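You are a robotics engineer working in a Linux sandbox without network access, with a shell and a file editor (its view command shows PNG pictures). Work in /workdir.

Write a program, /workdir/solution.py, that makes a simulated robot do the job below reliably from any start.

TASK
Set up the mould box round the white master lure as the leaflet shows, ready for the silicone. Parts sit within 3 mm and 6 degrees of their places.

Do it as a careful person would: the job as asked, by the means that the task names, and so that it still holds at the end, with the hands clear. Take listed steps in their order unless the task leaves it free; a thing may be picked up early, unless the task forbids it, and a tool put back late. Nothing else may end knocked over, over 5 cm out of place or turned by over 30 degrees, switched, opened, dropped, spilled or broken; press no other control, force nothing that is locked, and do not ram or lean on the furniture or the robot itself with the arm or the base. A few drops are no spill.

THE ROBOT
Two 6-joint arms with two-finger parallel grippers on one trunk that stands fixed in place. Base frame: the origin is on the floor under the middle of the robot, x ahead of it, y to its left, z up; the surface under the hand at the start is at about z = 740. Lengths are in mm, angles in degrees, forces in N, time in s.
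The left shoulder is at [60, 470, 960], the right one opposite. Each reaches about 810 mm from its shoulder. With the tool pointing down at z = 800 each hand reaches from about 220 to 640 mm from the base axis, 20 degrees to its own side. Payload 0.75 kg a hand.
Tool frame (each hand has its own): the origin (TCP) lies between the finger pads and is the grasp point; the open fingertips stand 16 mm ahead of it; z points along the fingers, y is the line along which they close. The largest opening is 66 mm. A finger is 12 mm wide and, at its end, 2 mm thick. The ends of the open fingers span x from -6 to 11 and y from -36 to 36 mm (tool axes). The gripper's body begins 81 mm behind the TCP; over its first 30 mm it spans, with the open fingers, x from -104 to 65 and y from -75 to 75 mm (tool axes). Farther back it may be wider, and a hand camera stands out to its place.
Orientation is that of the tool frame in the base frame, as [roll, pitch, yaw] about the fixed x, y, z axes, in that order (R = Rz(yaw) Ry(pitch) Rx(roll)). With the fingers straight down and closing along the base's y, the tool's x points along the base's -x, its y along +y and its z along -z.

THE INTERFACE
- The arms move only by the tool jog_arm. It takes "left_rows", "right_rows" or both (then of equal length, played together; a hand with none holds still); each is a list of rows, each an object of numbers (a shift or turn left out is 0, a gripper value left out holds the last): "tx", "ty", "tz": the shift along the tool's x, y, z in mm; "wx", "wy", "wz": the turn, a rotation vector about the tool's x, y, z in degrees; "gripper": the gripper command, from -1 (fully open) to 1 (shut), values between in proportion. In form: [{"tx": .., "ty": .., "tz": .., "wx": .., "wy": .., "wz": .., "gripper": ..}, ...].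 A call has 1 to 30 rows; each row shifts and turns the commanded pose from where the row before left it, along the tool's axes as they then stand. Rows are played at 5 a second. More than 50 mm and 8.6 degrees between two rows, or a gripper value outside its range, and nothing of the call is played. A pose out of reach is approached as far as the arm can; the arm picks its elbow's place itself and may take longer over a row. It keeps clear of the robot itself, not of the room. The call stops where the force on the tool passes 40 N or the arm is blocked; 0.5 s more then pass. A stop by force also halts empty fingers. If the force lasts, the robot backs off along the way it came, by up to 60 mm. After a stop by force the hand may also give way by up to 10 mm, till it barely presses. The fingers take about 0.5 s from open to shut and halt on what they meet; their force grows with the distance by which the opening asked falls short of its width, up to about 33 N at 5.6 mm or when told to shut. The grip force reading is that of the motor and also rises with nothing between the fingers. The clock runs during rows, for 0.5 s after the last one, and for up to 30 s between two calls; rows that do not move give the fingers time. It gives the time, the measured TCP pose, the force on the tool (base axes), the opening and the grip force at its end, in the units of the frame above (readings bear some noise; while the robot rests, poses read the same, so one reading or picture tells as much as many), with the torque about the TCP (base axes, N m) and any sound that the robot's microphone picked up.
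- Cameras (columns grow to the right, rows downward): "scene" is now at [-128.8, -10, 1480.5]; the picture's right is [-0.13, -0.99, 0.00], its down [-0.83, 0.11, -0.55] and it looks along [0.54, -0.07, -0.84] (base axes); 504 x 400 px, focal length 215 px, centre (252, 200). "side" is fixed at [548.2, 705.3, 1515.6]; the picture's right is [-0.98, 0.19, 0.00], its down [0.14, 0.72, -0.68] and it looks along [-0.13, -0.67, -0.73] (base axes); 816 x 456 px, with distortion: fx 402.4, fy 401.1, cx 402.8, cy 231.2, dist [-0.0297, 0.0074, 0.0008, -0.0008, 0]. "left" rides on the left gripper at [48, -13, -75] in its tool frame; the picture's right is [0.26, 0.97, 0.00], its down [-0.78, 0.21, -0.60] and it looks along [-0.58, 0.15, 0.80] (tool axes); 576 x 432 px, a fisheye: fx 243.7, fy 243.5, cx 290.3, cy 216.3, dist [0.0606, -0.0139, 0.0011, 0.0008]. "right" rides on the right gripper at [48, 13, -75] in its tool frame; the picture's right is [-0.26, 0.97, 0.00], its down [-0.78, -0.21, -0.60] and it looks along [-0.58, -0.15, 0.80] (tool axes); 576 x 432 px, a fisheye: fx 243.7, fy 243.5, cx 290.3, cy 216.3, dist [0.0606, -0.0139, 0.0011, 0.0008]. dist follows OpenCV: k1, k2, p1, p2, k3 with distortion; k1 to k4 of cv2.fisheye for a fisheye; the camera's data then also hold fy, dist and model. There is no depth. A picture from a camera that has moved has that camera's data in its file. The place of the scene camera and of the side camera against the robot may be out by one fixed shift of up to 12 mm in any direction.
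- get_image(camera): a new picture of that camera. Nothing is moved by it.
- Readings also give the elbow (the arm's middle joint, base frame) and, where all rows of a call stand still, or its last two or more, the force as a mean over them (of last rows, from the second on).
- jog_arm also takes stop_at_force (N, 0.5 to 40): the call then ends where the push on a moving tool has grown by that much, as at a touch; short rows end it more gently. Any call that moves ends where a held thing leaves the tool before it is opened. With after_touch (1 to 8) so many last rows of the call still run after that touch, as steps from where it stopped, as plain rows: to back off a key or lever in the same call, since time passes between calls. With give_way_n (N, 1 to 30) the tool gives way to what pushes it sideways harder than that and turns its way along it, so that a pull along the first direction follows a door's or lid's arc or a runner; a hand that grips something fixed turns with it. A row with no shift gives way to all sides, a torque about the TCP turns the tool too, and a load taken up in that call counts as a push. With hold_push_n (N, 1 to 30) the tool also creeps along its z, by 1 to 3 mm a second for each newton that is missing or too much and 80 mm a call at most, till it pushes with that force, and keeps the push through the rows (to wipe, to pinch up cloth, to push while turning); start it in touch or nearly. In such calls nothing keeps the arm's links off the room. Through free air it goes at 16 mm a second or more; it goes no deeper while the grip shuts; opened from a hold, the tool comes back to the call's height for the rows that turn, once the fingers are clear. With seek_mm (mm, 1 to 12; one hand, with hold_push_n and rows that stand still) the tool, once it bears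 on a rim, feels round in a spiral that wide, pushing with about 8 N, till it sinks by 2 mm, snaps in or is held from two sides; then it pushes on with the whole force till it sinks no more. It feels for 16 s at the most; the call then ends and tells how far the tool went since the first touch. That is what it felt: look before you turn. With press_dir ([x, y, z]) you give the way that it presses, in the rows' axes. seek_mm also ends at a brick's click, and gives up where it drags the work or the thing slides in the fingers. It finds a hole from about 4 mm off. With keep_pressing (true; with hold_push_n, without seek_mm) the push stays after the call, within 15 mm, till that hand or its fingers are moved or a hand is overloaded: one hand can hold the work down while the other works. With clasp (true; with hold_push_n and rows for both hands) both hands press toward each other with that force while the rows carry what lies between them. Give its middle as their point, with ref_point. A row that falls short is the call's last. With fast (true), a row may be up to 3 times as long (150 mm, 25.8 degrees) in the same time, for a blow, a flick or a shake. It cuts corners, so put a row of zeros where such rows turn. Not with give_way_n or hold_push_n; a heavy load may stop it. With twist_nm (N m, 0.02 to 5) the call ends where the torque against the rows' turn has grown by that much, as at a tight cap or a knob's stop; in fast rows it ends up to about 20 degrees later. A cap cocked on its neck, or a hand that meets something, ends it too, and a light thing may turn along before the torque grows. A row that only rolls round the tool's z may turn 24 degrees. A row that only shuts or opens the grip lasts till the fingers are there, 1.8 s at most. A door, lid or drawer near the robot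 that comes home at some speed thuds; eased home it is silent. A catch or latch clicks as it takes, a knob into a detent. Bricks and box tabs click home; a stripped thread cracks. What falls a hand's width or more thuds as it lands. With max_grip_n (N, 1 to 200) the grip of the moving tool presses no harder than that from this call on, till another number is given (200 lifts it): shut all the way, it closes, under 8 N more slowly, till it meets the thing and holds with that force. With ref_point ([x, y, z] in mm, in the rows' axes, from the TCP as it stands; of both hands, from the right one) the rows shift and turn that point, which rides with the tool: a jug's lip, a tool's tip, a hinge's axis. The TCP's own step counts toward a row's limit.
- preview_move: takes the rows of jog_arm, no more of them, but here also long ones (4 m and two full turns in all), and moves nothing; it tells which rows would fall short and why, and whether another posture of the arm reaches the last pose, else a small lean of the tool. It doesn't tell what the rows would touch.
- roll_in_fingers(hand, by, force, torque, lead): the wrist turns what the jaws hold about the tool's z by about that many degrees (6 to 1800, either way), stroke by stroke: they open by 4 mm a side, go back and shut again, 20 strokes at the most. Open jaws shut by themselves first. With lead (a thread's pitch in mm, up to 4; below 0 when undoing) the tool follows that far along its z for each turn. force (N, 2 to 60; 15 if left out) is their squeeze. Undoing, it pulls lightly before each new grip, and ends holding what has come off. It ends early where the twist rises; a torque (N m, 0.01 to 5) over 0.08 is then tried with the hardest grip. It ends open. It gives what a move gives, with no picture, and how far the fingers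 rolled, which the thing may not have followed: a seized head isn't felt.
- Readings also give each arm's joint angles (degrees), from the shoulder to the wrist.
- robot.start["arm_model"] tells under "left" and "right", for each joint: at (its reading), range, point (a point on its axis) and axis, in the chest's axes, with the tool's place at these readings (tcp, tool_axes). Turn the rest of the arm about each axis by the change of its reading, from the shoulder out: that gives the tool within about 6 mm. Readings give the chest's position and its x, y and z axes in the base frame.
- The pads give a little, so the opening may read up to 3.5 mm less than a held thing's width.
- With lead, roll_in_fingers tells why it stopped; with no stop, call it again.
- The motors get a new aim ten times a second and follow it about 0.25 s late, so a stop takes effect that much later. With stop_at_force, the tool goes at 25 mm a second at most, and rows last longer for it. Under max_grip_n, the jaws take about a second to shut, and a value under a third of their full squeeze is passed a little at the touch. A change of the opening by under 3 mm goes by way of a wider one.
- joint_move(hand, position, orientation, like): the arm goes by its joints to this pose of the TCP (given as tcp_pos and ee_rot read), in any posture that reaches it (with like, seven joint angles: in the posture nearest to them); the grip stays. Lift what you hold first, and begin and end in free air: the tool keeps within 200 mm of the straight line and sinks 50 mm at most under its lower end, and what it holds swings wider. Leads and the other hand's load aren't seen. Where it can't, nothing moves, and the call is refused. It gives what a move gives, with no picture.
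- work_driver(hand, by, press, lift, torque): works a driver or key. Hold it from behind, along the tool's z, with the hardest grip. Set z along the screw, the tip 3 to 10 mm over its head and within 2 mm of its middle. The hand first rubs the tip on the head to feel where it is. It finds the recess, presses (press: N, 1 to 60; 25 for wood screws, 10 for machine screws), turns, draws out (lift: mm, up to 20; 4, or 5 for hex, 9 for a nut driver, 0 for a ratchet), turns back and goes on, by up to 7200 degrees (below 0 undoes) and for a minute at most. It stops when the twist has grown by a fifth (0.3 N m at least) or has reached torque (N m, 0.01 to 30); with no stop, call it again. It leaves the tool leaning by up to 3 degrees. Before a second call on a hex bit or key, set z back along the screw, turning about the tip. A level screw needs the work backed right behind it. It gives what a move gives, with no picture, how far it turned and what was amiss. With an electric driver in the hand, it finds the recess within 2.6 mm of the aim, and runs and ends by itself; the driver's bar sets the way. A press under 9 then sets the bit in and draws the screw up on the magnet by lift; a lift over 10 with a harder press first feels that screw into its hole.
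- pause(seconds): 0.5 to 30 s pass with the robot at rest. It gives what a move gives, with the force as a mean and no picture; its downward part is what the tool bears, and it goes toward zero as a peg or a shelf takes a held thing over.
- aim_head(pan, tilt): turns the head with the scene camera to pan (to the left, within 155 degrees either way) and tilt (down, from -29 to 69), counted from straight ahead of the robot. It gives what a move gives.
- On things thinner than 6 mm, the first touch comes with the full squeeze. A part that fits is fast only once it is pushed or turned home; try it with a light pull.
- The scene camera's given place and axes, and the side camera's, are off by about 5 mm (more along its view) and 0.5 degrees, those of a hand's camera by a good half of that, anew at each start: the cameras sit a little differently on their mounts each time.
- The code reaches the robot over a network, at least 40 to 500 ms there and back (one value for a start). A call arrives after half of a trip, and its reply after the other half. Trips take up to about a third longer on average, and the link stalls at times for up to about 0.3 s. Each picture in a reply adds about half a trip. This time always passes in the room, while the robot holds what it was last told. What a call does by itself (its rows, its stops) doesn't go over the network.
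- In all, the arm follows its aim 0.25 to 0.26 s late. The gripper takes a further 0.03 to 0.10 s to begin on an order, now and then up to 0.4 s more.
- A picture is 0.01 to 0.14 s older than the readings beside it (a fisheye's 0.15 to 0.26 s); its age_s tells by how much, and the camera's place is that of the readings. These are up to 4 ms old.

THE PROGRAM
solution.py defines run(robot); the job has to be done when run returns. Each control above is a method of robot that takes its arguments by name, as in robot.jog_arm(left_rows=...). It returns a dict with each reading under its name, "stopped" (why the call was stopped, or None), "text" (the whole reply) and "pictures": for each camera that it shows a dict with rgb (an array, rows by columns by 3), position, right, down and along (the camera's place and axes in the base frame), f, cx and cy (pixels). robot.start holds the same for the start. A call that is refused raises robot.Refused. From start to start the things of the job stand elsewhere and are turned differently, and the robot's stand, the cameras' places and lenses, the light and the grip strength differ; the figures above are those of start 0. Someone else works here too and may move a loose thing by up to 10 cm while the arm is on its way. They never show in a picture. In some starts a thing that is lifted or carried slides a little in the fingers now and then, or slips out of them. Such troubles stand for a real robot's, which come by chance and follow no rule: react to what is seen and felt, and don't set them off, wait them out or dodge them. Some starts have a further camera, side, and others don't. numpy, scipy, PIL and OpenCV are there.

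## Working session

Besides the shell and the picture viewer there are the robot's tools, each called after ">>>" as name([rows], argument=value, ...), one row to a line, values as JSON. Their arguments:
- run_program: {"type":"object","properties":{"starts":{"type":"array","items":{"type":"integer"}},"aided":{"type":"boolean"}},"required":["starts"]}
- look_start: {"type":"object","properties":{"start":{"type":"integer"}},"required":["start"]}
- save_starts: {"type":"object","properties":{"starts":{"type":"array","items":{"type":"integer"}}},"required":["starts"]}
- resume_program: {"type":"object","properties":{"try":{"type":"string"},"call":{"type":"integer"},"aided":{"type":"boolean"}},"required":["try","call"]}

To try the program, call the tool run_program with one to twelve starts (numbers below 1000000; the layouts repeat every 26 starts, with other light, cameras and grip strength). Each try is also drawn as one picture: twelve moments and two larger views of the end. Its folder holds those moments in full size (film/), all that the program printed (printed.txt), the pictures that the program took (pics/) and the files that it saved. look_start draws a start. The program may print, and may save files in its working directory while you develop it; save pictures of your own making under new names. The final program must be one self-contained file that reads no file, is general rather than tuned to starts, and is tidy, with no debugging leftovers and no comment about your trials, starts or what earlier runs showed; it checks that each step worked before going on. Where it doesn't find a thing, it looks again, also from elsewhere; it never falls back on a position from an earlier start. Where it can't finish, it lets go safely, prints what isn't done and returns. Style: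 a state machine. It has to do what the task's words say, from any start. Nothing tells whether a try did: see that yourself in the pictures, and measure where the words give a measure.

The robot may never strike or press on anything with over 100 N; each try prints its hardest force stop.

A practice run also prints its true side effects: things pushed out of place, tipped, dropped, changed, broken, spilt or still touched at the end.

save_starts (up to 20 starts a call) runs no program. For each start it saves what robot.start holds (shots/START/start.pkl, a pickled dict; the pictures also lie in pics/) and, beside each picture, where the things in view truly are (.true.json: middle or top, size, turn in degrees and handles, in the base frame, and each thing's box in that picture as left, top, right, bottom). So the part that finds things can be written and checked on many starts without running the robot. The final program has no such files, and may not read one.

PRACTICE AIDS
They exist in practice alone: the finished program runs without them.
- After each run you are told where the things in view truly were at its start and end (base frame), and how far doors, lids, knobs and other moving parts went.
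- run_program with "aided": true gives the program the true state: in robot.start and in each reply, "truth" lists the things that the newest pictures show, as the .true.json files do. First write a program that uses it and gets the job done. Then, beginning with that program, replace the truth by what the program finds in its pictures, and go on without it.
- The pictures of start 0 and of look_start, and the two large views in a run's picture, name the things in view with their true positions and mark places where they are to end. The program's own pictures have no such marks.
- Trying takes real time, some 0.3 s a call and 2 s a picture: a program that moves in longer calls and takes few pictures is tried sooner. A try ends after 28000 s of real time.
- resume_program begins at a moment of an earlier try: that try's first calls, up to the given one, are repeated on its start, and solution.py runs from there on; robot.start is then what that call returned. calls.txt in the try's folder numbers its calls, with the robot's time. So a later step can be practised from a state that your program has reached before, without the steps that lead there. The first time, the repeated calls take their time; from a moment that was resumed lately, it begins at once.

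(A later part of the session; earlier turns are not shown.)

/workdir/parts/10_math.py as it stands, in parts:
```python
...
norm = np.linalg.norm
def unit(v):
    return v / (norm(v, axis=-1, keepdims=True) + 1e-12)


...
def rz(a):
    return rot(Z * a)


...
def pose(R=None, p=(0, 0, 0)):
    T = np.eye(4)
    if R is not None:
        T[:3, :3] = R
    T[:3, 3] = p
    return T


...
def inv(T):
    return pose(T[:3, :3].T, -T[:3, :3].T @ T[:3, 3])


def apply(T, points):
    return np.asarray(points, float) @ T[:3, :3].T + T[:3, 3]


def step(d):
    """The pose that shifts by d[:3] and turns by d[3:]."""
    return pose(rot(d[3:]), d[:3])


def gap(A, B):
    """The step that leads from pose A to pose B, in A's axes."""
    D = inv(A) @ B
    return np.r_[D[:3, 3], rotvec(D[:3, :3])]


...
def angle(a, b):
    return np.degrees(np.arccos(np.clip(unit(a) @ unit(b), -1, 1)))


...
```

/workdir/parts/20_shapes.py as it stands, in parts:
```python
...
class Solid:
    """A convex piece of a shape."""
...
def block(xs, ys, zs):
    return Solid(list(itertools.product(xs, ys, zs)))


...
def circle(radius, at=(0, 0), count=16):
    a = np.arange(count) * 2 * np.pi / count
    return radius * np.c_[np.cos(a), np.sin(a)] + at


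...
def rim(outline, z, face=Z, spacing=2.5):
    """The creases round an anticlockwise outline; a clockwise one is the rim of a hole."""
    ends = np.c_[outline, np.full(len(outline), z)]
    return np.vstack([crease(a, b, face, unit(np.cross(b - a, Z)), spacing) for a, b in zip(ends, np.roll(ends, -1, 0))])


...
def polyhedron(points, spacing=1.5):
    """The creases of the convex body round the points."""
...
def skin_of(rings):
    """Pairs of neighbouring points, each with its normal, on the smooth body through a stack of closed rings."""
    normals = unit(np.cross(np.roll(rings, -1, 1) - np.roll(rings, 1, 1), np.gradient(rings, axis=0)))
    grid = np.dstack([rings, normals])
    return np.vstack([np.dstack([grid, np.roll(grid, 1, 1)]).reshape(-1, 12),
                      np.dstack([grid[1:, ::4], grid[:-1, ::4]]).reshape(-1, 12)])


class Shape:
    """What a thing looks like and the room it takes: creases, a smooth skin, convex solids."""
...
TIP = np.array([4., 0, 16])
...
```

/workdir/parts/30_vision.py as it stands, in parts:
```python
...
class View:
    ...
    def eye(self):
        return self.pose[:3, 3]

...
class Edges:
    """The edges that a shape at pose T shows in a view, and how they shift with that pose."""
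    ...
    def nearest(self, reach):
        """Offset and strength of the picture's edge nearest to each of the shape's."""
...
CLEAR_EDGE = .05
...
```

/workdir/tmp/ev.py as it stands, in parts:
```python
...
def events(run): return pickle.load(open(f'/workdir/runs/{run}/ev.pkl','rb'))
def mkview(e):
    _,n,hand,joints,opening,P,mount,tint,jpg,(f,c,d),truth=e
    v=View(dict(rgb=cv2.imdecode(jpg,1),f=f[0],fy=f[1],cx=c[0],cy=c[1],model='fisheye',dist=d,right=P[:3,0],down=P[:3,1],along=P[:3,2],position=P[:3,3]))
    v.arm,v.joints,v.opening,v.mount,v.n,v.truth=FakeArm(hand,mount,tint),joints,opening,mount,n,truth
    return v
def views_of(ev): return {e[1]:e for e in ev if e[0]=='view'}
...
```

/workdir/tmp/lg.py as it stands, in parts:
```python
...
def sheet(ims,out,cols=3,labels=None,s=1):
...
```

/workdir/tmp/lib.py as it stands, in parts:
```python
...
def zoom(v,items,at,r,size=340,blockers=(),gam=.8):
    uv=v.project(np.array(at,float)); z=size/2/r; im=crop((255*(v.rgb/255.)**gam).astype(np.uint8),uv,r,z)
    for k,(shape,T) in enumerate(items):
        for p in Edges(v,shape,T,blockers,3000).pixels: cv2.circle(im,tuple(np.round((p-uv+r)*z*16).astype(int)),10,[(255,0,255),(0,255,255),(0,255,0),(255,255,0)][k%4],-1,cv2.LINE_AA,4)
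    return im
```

```bash
cd /workdir; f(){ grep -v -E "judge .* True|hover" runs/015_start$1/log.txt | grep -B$3 -m1 "$2" | cut -c13-150 | sed 's/   */ /g' | head -$4; echo; }; f 17 "peg would not" 32 16;  f 1 "peg would not" 32 16; f 24 "peg would not" 32 16; f 11 "wedge would not" 32 14
```

```text
APPROACH GRASP p47 0.77/49 [313.4 207.1 759.4] [314.0, 204.0, 759.0]
GRASP p49 hold [ 0.6 0.1 -1.5 0.1 0.0 0.1] 0.86/49 o7.8 F 27.7
 obs p50 [ 0.7 2.1 48.8 -0.0 2.2 0.0] 0.96/145 hold [ 3.3 -0.4 -6.8 -1.1 -0.9 -2.0] 0.91/44 o7.8 TRUE [-16.4 -33.4 0.0] t0
 obs p51 [ 0.2 1.1 16.5 0.3 0.1 0.0] 0.98/145 hold [ 3.4 -0.5 -6.9 -1.1 -0.9 -2.0] 0.95/39 o7.8 TRUE [-0.4 1.6 11.0] t2
 sink [ 0.5 -1.2 5.9 -0.3 -0.3 -0.0] F [-13.3, 14.0, 9.8]
 obs p52 [ 0.7 -0.9 6.0 -0.3 -0.4 -0.0] 0.98/145 hold [ 3.5 -0.5 -6.9 -1.1 -0.8 -2.0] 0.97/39 o7.8 TRUE [ 0.6 -1.4 1.0] t2
 sink [ 1.2 -1.0 6.0 -0.3 -0.2 -0.0] F [-16.0, 15.0, 10.2]
 obs p53 [ 1.0 -1.1 6.0 -0.1 -0.2 -0.0] 0.97/146 hold [ 3.4 -0.5 -7.0 -1.1 -0.9 -2.0] 0.95/38 o7.8 TRUE [ 0.6 -1.4 1.0] t2
 sink [ 0.8 -1.4 6.3 -0.2 -0.2 -0.0] F [-1.4, 1.4, 8.5]
 obs p54 [ 1.0 -1.0 6.1 -0.1 -0.2 -0.0] 0.98/145 hold [ 3.5 -0.5 -7.0 -1.1 -1.0 -2.0] 0.95/38 o7.4 TRUE [ 0.6 -0.4 1.0] t2
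 sink [ 1.0 -0.9 6.3 -0.4 -0.3 -0.0] F [-12.7, 13.0, 10.1]
 obs p55 [ 1.2 -0.5 6.1 -0.2 -0.3 -0.0] 0.98/144 hold [ 3.5 -0.5 -7.1 -1.1 -1.1 -2.1] 0.97/38 o7.4 TRUE [ 0.6 -0.4 1.0] t2
 sink [ 1.0 -1.3 6.2 -0.2 -0.3 -0.0] F [0.1, 0.2, 9.9]
 obs p56 [ 1.0 -0.9 6.1 -0.1 -0.3 -0.0] 0.97/145 hold [ 3.5 -0.5 -7.1 -1.1 -1.2 -2.1] 1.00/40 o7.4 TRUE [ 0.6 -0.4 1.0] t3
 sink [ 1.1 -2.1 5.8 -0.2 -0.1 -0.0] F [-13.2, 12.2, 10.0]
 obs p57 [ 1.2 -2.0 6.1 0.1 -0.0 -0.0] 0.98/145 hold [ 3.6 -0.5 -7.1 -1.1 -1.3 -2.1] 1.00/35 o7.8 TRUE [ 0.6 -1.4 1.0] t6

APPROACH GRASP p60 0.92/49 [370.9 349.2 759.7] [368.0, 354.0, 759.0]
GRASP p62 hold [ 0.6 0.0 -0.6 0.0 0.2 0.0] 0.94/39 o7.7 F 26.0
 obs p63 [-3.2 3.1 41.1 -0.1 0.2 0.0] 0.99/116 hold [ 0.6 -0.1 -0.6 0.0 0.1 0.0] 0.98/47 o7.7 TRUE [-4.3 3.2 42.0] t1
 obs p64 [-2.1 3.6 10.3 0.9 0.7 0.0] 1.00/87 hold [ 0.5 -0.2 -0.7 -0.0 -0.0 -0.0] 0.98/43 o7.7 TRUE [-2.3 3.2 11.0] t1
 sink [ 2.2 -2.8 6.2 -1.0 -0.7 -0.0] F [5.7, -5.1, 10.1]
 obs p65 [ 2.0 -1.9 12.3 2.5 1.7 0.0] 1.00/86 hold [ 2.8 -0.4 -6.3 -0.8 -3.8 -1.4] 0.95/40 o7.7 TRUE [ 0.7 -1.8 8.0] t6
 sink [ 1.0 -1.6 5.7 -0.4 -0.1 0.0] F [-1.8, 1.6, 10.0]
 obs p66 [ 0.9 -1.4 5.7 -0.1 -0.0 0.0] 1.00/87 hold [ 2.8 -0.4 -6.4 -0.7 -4.0 -1.3] 0.97/37 o7.7 TRUE [-0.3 -0.8 1.0] t3
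 sink [ 1.1 -1.6 5.7 -0.5 -0.2 0.0] F [-9.0, 9.2, 9.9]
 obs p67 [ 0.9 -1.4 5.9 -0.0 -0.1 -0.0] 0.99/87 hold [ 2.8 -0.4 -6.5 -0.7 -4.1 -1.3] 0.97/37 o7.7 TRUE [-0.3 -0.8 1.0] t3
 sink [ 1.1 -1.1 6.0 -0.8 -0.2 0.0] F [0.9, -1.7, 13.3]
 obs p68 [ 1.0 -0.9 5.9 -0.4 -0.1 0.0] 1.00/90 hold [ 2.8 -0.4 -6.5 -0.7 -4.3 -1.3] 0.97/37 o7.7 TRUE [-0.3 -0.8 1.0] t2
 sink [ 0.8 -1.7 6.0 -0.5 -0.3 0.0] F [-6.4, 8.1, 11.0]
 obs p69 [ 0.8 -1.3 6.0 -0.2 -0.1 0.0] 0.99/88 hold [ 2.8 -0.4 -6.6 -0.7 -4.4 -1.3] 0.97/38 o7.7 TRUE [-0.3 -0.8 1.0] t2
 sink [ 1.0 -1.9 6.1 -0.4 0.1 0.0] F [-1.5, 2.0, 10.1]
 obs p70 [ 0.9 -1.2 6.1 -0.0 0.2 0.0] 0.99/90 hold [ 2.9 -0.4 -6.7 -0.7 -4.6 -1.3] 0.97/37 o7.7 TRUE [-0.3 -0.8 1.0] t2

APPROACH GRASP p55 0.83/48 [572.5 366.4 759.5] [576.0, 364.0, 759.0]
GRASP p57 hold [ 0.6 0.0 0.3 -0.0 0.2 -0.0] 0.85/33 o7.6 F 33.0
 obs p58 [-1.4 0.3 42.1 0.2 0.3 -0.0] 0.97/140 hold [ 0.5 0.1 0.2 -0.0 0.1 -0.0] 0.97/30 o7.6 TRUE [-1.5 0.9 43.0] t1
 obs p59 [-2.4 1.2 20.6 -0.9 0.5 -0.0] 0.98/144 hold [ 2.5 -0.2 -4.6 -0.4 0.8 -1.5] 0.97/30 o7.6 TRUE [-1.5 0.9 16.0] t1
 sink [ 0.5 0.0 7.0 0.2 -0.2 0.0] F [-6.3, 4.6, 7.1]
 obs p60 [ 0.1 -0.0 6.7 0.2 -0.1 0.0] 0.96/158 hold [ 2.5 -0.2 -4.6 -0.4 0.8 -1.5] 0.97/35 o7.6 TRUE [ 0.5 -0.1 3.0] t2
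 sink [ 0.2 -0.3 6.8 -0.2 0.2 -0.0] F [-19.7, 18.9, 6.3]
 obs p61 [ 0.3 -0.2 6.9 -0.2 0.3 -0.0] 0.96/157 hold [ 2.5 -0.2 -4.6 -0.4 0.8 -1.5] 0.86/35 o7.6 TRUE [ 0.5 -1.1 3.0] t3
 sink [ 1.6 -1.9 11.3 -0.3 -0.8 0.0] F [4.8, -6.0, 9.9]
 obs p62 [ 1.5 -1.6 11.2 -0.3 -0.7 0.0] 0.97/155 hold [ 2.5 -0.2 -4.6 -0.4 0.8 -1.5] 0.74/27 o7.6 TRUE [ 1.5 -2.1 8.0] t6
 sink [ 0.3 -0.0 7.2 -0.0 -0.2 0.0] F [-0.7, -0.4, 5.2]
 obs p63 [ 0.5 0.0 6.8 -0.1 -0.2 0.0] 0.96/158 hold [ 2.5 -0.1 -4.6 -0.4 0.8 -1.5] 0.78/23 o7.6 TRUE [ 0.5 -0.1 3.0] t6
 sink [ 0.1 0.1 7.0 -0.0 -0.2 0.0] F [-10.7, 10.4, 4.4]
 obs p64 [-0.0 0.4 6.7 -0.1 -0.1 0.0] 0.97/157 hold [ 2.5 -0.1 -4.6 -0.4 0.7 -1.4] 0.78/23 o7.6 TRUE [ 0.5 -0.1 3.0] t6
 sink [ 2.3 -1.5 11.6 -0.3 -0.5 0.0] F [3.9, -3.9, 9.0]
 obs p65 [ 1.9 -1.5 11.6 -0.3 -0.4 0.0] 0.96/155 hold [ 2.4 -0.1 -4.6 -0.4 0.7 -1.5] 0.77/26 o7.6 TRUE [ 2.5 -2.1 8.0] t6

APPROACH GRASP p72 0.53/111 [300.8 -92.0 749.6] [302.0, -89.0, 750.0]
GRASP p74 hold [ 0.6 0.2 0.5 -0.1 0.4 -0.1] 0.88/99 o26.9 F 33.0
 obs p75 [ 0.4 -1.4 47.1 0.4 -0.3 -0.1] 0.95/188 hold [ 0.9 0.1 0.6 -0.1 0.5 0.2] 0.74/82 o26.8 TRUE [ 1.1 -1.3 46.5] t0
 obs p76 [ 0.8 0.1 16.6 -0.1 -0.0 0.0] 0.98/171 hold [ 0.9 0.1 0.6 -0.1 0.6 0.1] 0.77/91 o26.8 TRUE [ 1.1 -0.3 16.5] t0
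 sink [ 1.1 -0.5 6.3 -0.2 -0.3 -0.1] F [0.2, 0.8, 4.6]
 obs p77 [ 1.2 -0.6 10.1 0.7 -0.2 -0.3] 0.96/172 hold [ 2.3 -0.1 -3.0 0.7 0.4 0.6] 0.84/84 o26.8 TRUE [ 2.1 -1.3 6.5] t0
 sink [ 0.7 -1.1 3.3 -0.1 -0.5 -0.4] F [5.5, -10.3, 13.3]
 obs p78 [ 0.4 -1.3 3.8 0.0 -0.6 -0.5] 0.97/172 hold [ 2.2 -0.0 -3.2 0.8 0.4 0.7] 0.80/76 o26.8 TRUE [ 1.1 -1.3 0.5] t0
 sink [ 0.8 -0.9 9.2 -0.1 -0.4 0.0] F [-15.1, 16.5, 9.2]
 obs p79 [ 0.9 -0.9 9.1 -0.0 -0.4 0.2] 0.97/170 hold [ 2.2 -0.0 -3.2 0.9 0.3 0.5] 0.82/97 o26.8 TRUE [ 1.1 -1.3 5.5] t0
 sink [ 0.6 0.2 3.8 0.0 -0.2 0.1] F [-14.8, 17.0, 7.7]
 obs p80 [ 0.7 -0.0 3.9 0.1 -0.3 0.1] 0.96/172 hold [ 2.3 -0.0 -3.3 0.9 0.3 0.6] 0.75/75 o26.8 TRUE [ 1.1 -0.3 0.5] t0
 sink [ 0.5 -1.2 3.6 0.0 -0.2 -0.1] F [1.9, -4.3, 9.8]
 obs p81 [ 0.3 -1.3 4.0 0.1 -0.3 -0.1] 0.97/171 hold [ 2.3 0.0 -3.3 1.0 0.2 0.6] 0.84/75 o26.8 TRUE [ 0.1 -1.3 0.5] t0
```

```bash
cd /workdir; cat > tmp/sb.py <<'E'
"""bundle-fit a part's shape from plate-anchored views of it seated"""
import sys; sys.path.insert(0,'/workdir/tmp')
from ev import *
from scipy.spatial import cKDTree
name=sys.argv[1]
def peg(P):
    rb,rs,zs,rt,zt=P
    def ring(radius,z): return np.c_[circle(radius),np.full(16,z)]
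    sr=rim(circle(rs),zs); sr[:,6:9]=unit(sr[:,9:]+.7*Z)
    return Shape([Solid(np.vstack([ring(rb,-10.5),ring(rs,zs),ring(rt,zt)]))],[rim(circle(rb),-10.5,-Z),sr,rim(circle(rt),zt)],[skin_of(np.array([ring(rb+(rs-rb)*k,-10+(zs+9.6)*k) for k in np.linspace(0,1,13)]))])
def wedge(P):
    pts=np.array([(x,s*y,z-9.5) for s in(1,-1) for x,y,z in((-P[0],P[1],0),(P[2],P[3],0),(-P[0],P[1],P[4]),(P[2],P[3],P[5]),tuple(P[6:9]),tuple(P[9:12]))])
    return Shape([Solid(pts)],[polyhedron(pts)])
fn,P0,tn,zs={'peg':(peg,[4,4.15,8.4,2.6,10.5],'brass key peg',778),'wedge':(wedge,[14,3.8,14,10,10,11,-12.9,2.5,13.9,12.3,7.8,18.6],'sprue wedge',780)}[name]
P0=np.array(P0,float); segs=[]
for run in sorted(os.listdir('/workdir/runs')):
    if run[:3] not in('013','014','015'): continue
    try: ev=events(run)
    except Exception: continue
    M={e[1]:e for e in ev if e[0]=='match' and e[2]=='plate'}; open_=[]; Pt=None
    for n,e in views_of(ev).items():
        d={t['name']:t for t in e[10]}; m=M.get(n)
        if n<=18 or not m or m[5]<.88 or m[6]<110 or 'mould plate' not in d: continue
        p=d['mould plate']; v=mkview(e); P=v.pose@inv(m[7])@m[4]
        if Pt is None or norm(Pt[:2,3]-p['centre'][:2])>1.5:
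            Pt=min((pose(rz(p['yaw']+k),(*p['centre'][:2],751.25)) for k in(0,180)),key=lambda T:angle(T[:3,0],P[:3,0])); open_=[]
        tip=apply(v.tool,TIP); v.pose=Pt@inv(P)@v.pose
        for t in e[10]:
            c=np.array(t['centre'])
            if t['name']!=tn or abs(c[2]-zs)>.5 or t['tilt']>1 or norm(v.eye-c)>190 or norm(tip-c)<20: continue
            s=next((s for s in open_ if norm(s['c']-c)<1.5 and len(s['V'])<10),None)
            if s is None:
                s=dict(c=c,T0=pose(rz(t['yaw']),c+(0,0,.1)),V=[],run=run); s['T']=s['T0'].copy(); open_.append(s); segs.append(s)
            s['V'].append([copy.copy(v),v.pose.copy()])
print(t['name'],[t for t in e[10] if t['name']==tn][:1])
use=[s for s in segs if len(s['V'])>=3]; P=P0.copy(); nP=len(P); print(len(use))
bedtop=Shape([block((-50,50),(-50,50),(-30,776.2-zs))])
for it,reach in enumerate((4,3,3,2,2,2,2)):
    sh=fn(P); base=np.vstack([sh.creases[:,:3],sh.skin[:,:3]]); tree=cKDTree(base); Dall=[]
    for k in range(nP):
        s2=fn(P+np.eye(nP)[k]*1e-3); b2=np.vstack([s2.creases[:,:3],s2.skin[:,:3]]); Dall.append(np.clip((b2[cKDTree(b2).query(base)[1]]-base)/1e-3,-1.2,1.2))
    Dall=np.stack(Dall,-1); H=np.eye(nP)/.7**2; g=-H@(P-P0); blocks=[]; ag=[]
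    for s in use:
        nv=len(s['V']); n=6+6*nv; Hs=np.zeros((n,n)); Hc=np.zeros((n,nP)); gs=np.zeros(n); sg=np.array([.6,.6,.3,.3,.3,1])
        Hs[:6,:6]=np.diag(sg**-2.); gs[:6]=-gap(s['T0'],s['T'])/sg**2
        for j,(v,cam) in enumerate(s['V']):
            sl=slice(6+6*j,12+6*j); sv=np.array([.4,.4,.4,.15,.15,.15]); Hs[sl,sl]=np.diag(sv**-2.); gs[sl]=-gap(s['T'],cam@inv(v.pose)@s['T'])/sv**2
            e=Edges(v,sh,s['T'],[(bedtop,s['T0'])])
            if e.count<15: continue
            o,st=e.nearest(reach); w=np.minimum(st/CLEAR_EDGE,1)**2/(1+(o/(.35*reach))**2)**2/2
            ag.append(((np.abs(o)<.9)*np.minimum(st/CLEAR_EDGE,1)).mean())
            Jp=np.einsum('ni,nip->np',e.jacobian[:,:3],Dall[tree.query(e.points)[1]]); J=np.zeros((e.count,n)); J[:,:6]=e.jacobian; J[:,sl]=e.jacobian
            Hs+=J.T@(J*w[:,None]); Hc+=J.T@(Jp*w[:,None]); H+=Jp.T@(Jp*w[:,None]); gs+=J.T@(w*o); g+=Jp.T@(w*o)
        Hi=np.linalg.inv(Hs); H-=Hc.T@Hi@Hc; g-=Hc.T@Hi@gs; blocks.append((Hi,Hc,gs))
    d=np.linalg.solve(H,g)*(it>0); P=P+d
    for s,(Hi,Hc,gs) in zip(use,blocks):
        x=Hi@(gs-Hc@d); s['T']=s['T']@step(x[:6])
        for j,(v,cam) in enumerate(s['V']): v.pose=s['T']@inv(step(x[6+6*j:12+6*j]))@inv(s['T'])@v.pose
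    print(it,len(ag),np.mean(ag).round(3),P)
print(np.mean([gap(s['T0'],s['T']) for s in use],0))
allv=sorted(((norm(v.eye-s['c']),i,j) for i,s in enumerate(use) for j,(v,_) in enumerate(s['V']) if Edges(v,sh,s['T']).count>30))[:60:6]
sheet([zoom(use[i]['V'][j][0],[(fn(P),use[i]['T'])],use[i]['T'][:3,3],(3600 if name=='peg' else 5000)/d,300) for d,i,j in allv],'/workdir/tmp/%s.png'%name,5,[str(int(d)) for d,_,_ in allv])
E
python3 tmp/sb.py peg; python3 tmp/sb.py wedge; python3 -c "
import cv2,numpy as np
cv2.imwrite('/workdir/tmp/a.png',np.vstack([cv2.imread('/workdir/tmp/%s.png'%n) for n in('peg','wedge')]))"
```

```text
short mould wall [{'name': 'brass key peg', 'centre': [604.0, -14.0, 778.0], 'size': [9.0, 9.0, 21.0], 'yaw': 77.0, 'tilt': 0, 'foot_top_z': [768.0, 789.0]}]
28
0 161 0.49 [ 4.    4.15  8.4   2.6  10.5 ]
1 161 0.62 [ 4.04  4.17  8.42  2.63 10.69]
2 162 0.664 [ 4.05  4.19  8.4   2.64 10.74]
3 162 0.697 [ 4.05  4.2   8.47  2.63 10.75]
4 162 0.706 [ 4.04  4.21  8.57  2.62 10.75]
5 162 0.71 [ 4.01  4.22  8.64  2.61 10.75]
6 162 0.711 [ 4.    4.23  8.7   2.6  10.75]
[-0.03  0.    0.    0.   -0.    0.  ]
short mould wall [{'name': 'sprue wedge', 'centre': [598.0, 11.0, 780.0], 'size': [28.0, 20.0, 19.0], 'yaw': 57.0, 'tilt': 0, 'foot_top_z': [770.0, 789.0]}]
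14
0 91 0.433 [ 14.    3.8  14.   10.   10.   11.  -12.9   2.5  13.9  12.3   7.8  18.6]
1 91 0.544 [ 14.1    3.81  14.01  10.06  10.18  11.75 -13.04   2.63  14.19  12.32   7.9   18.79]
2 91 0.595 [ 14.14   3.8   14.02  10.08  10.05  12.15 -13.09   2.72  14.27  12.32   7.96  18.81]
3 91 0.633 [ 14.15   3.8   14.03  10.09   9.99  12.23 -13.1    2.75  14.29  12.3    7.98  18.81]
4 91 0.633 [ 14.17   3.8   14.03  10.1    9.92  12.32 -13.1    2.79  14.32  12.28   8.    18.81]
5 91 0.634 [ 14.18   3.79  14.03  10.1    9.85  12.38 -13.1    2.81  14.35  12.27   8.01  18.81]
6 91 0.638 [ 14.19   3.78  14.03  10.09   9.84  12.4  -13.1    2.83  14.37  12.27   8.02  18.81]
[-0.02  0.06  0.03 -0.02 -0.   -0.  ]
```

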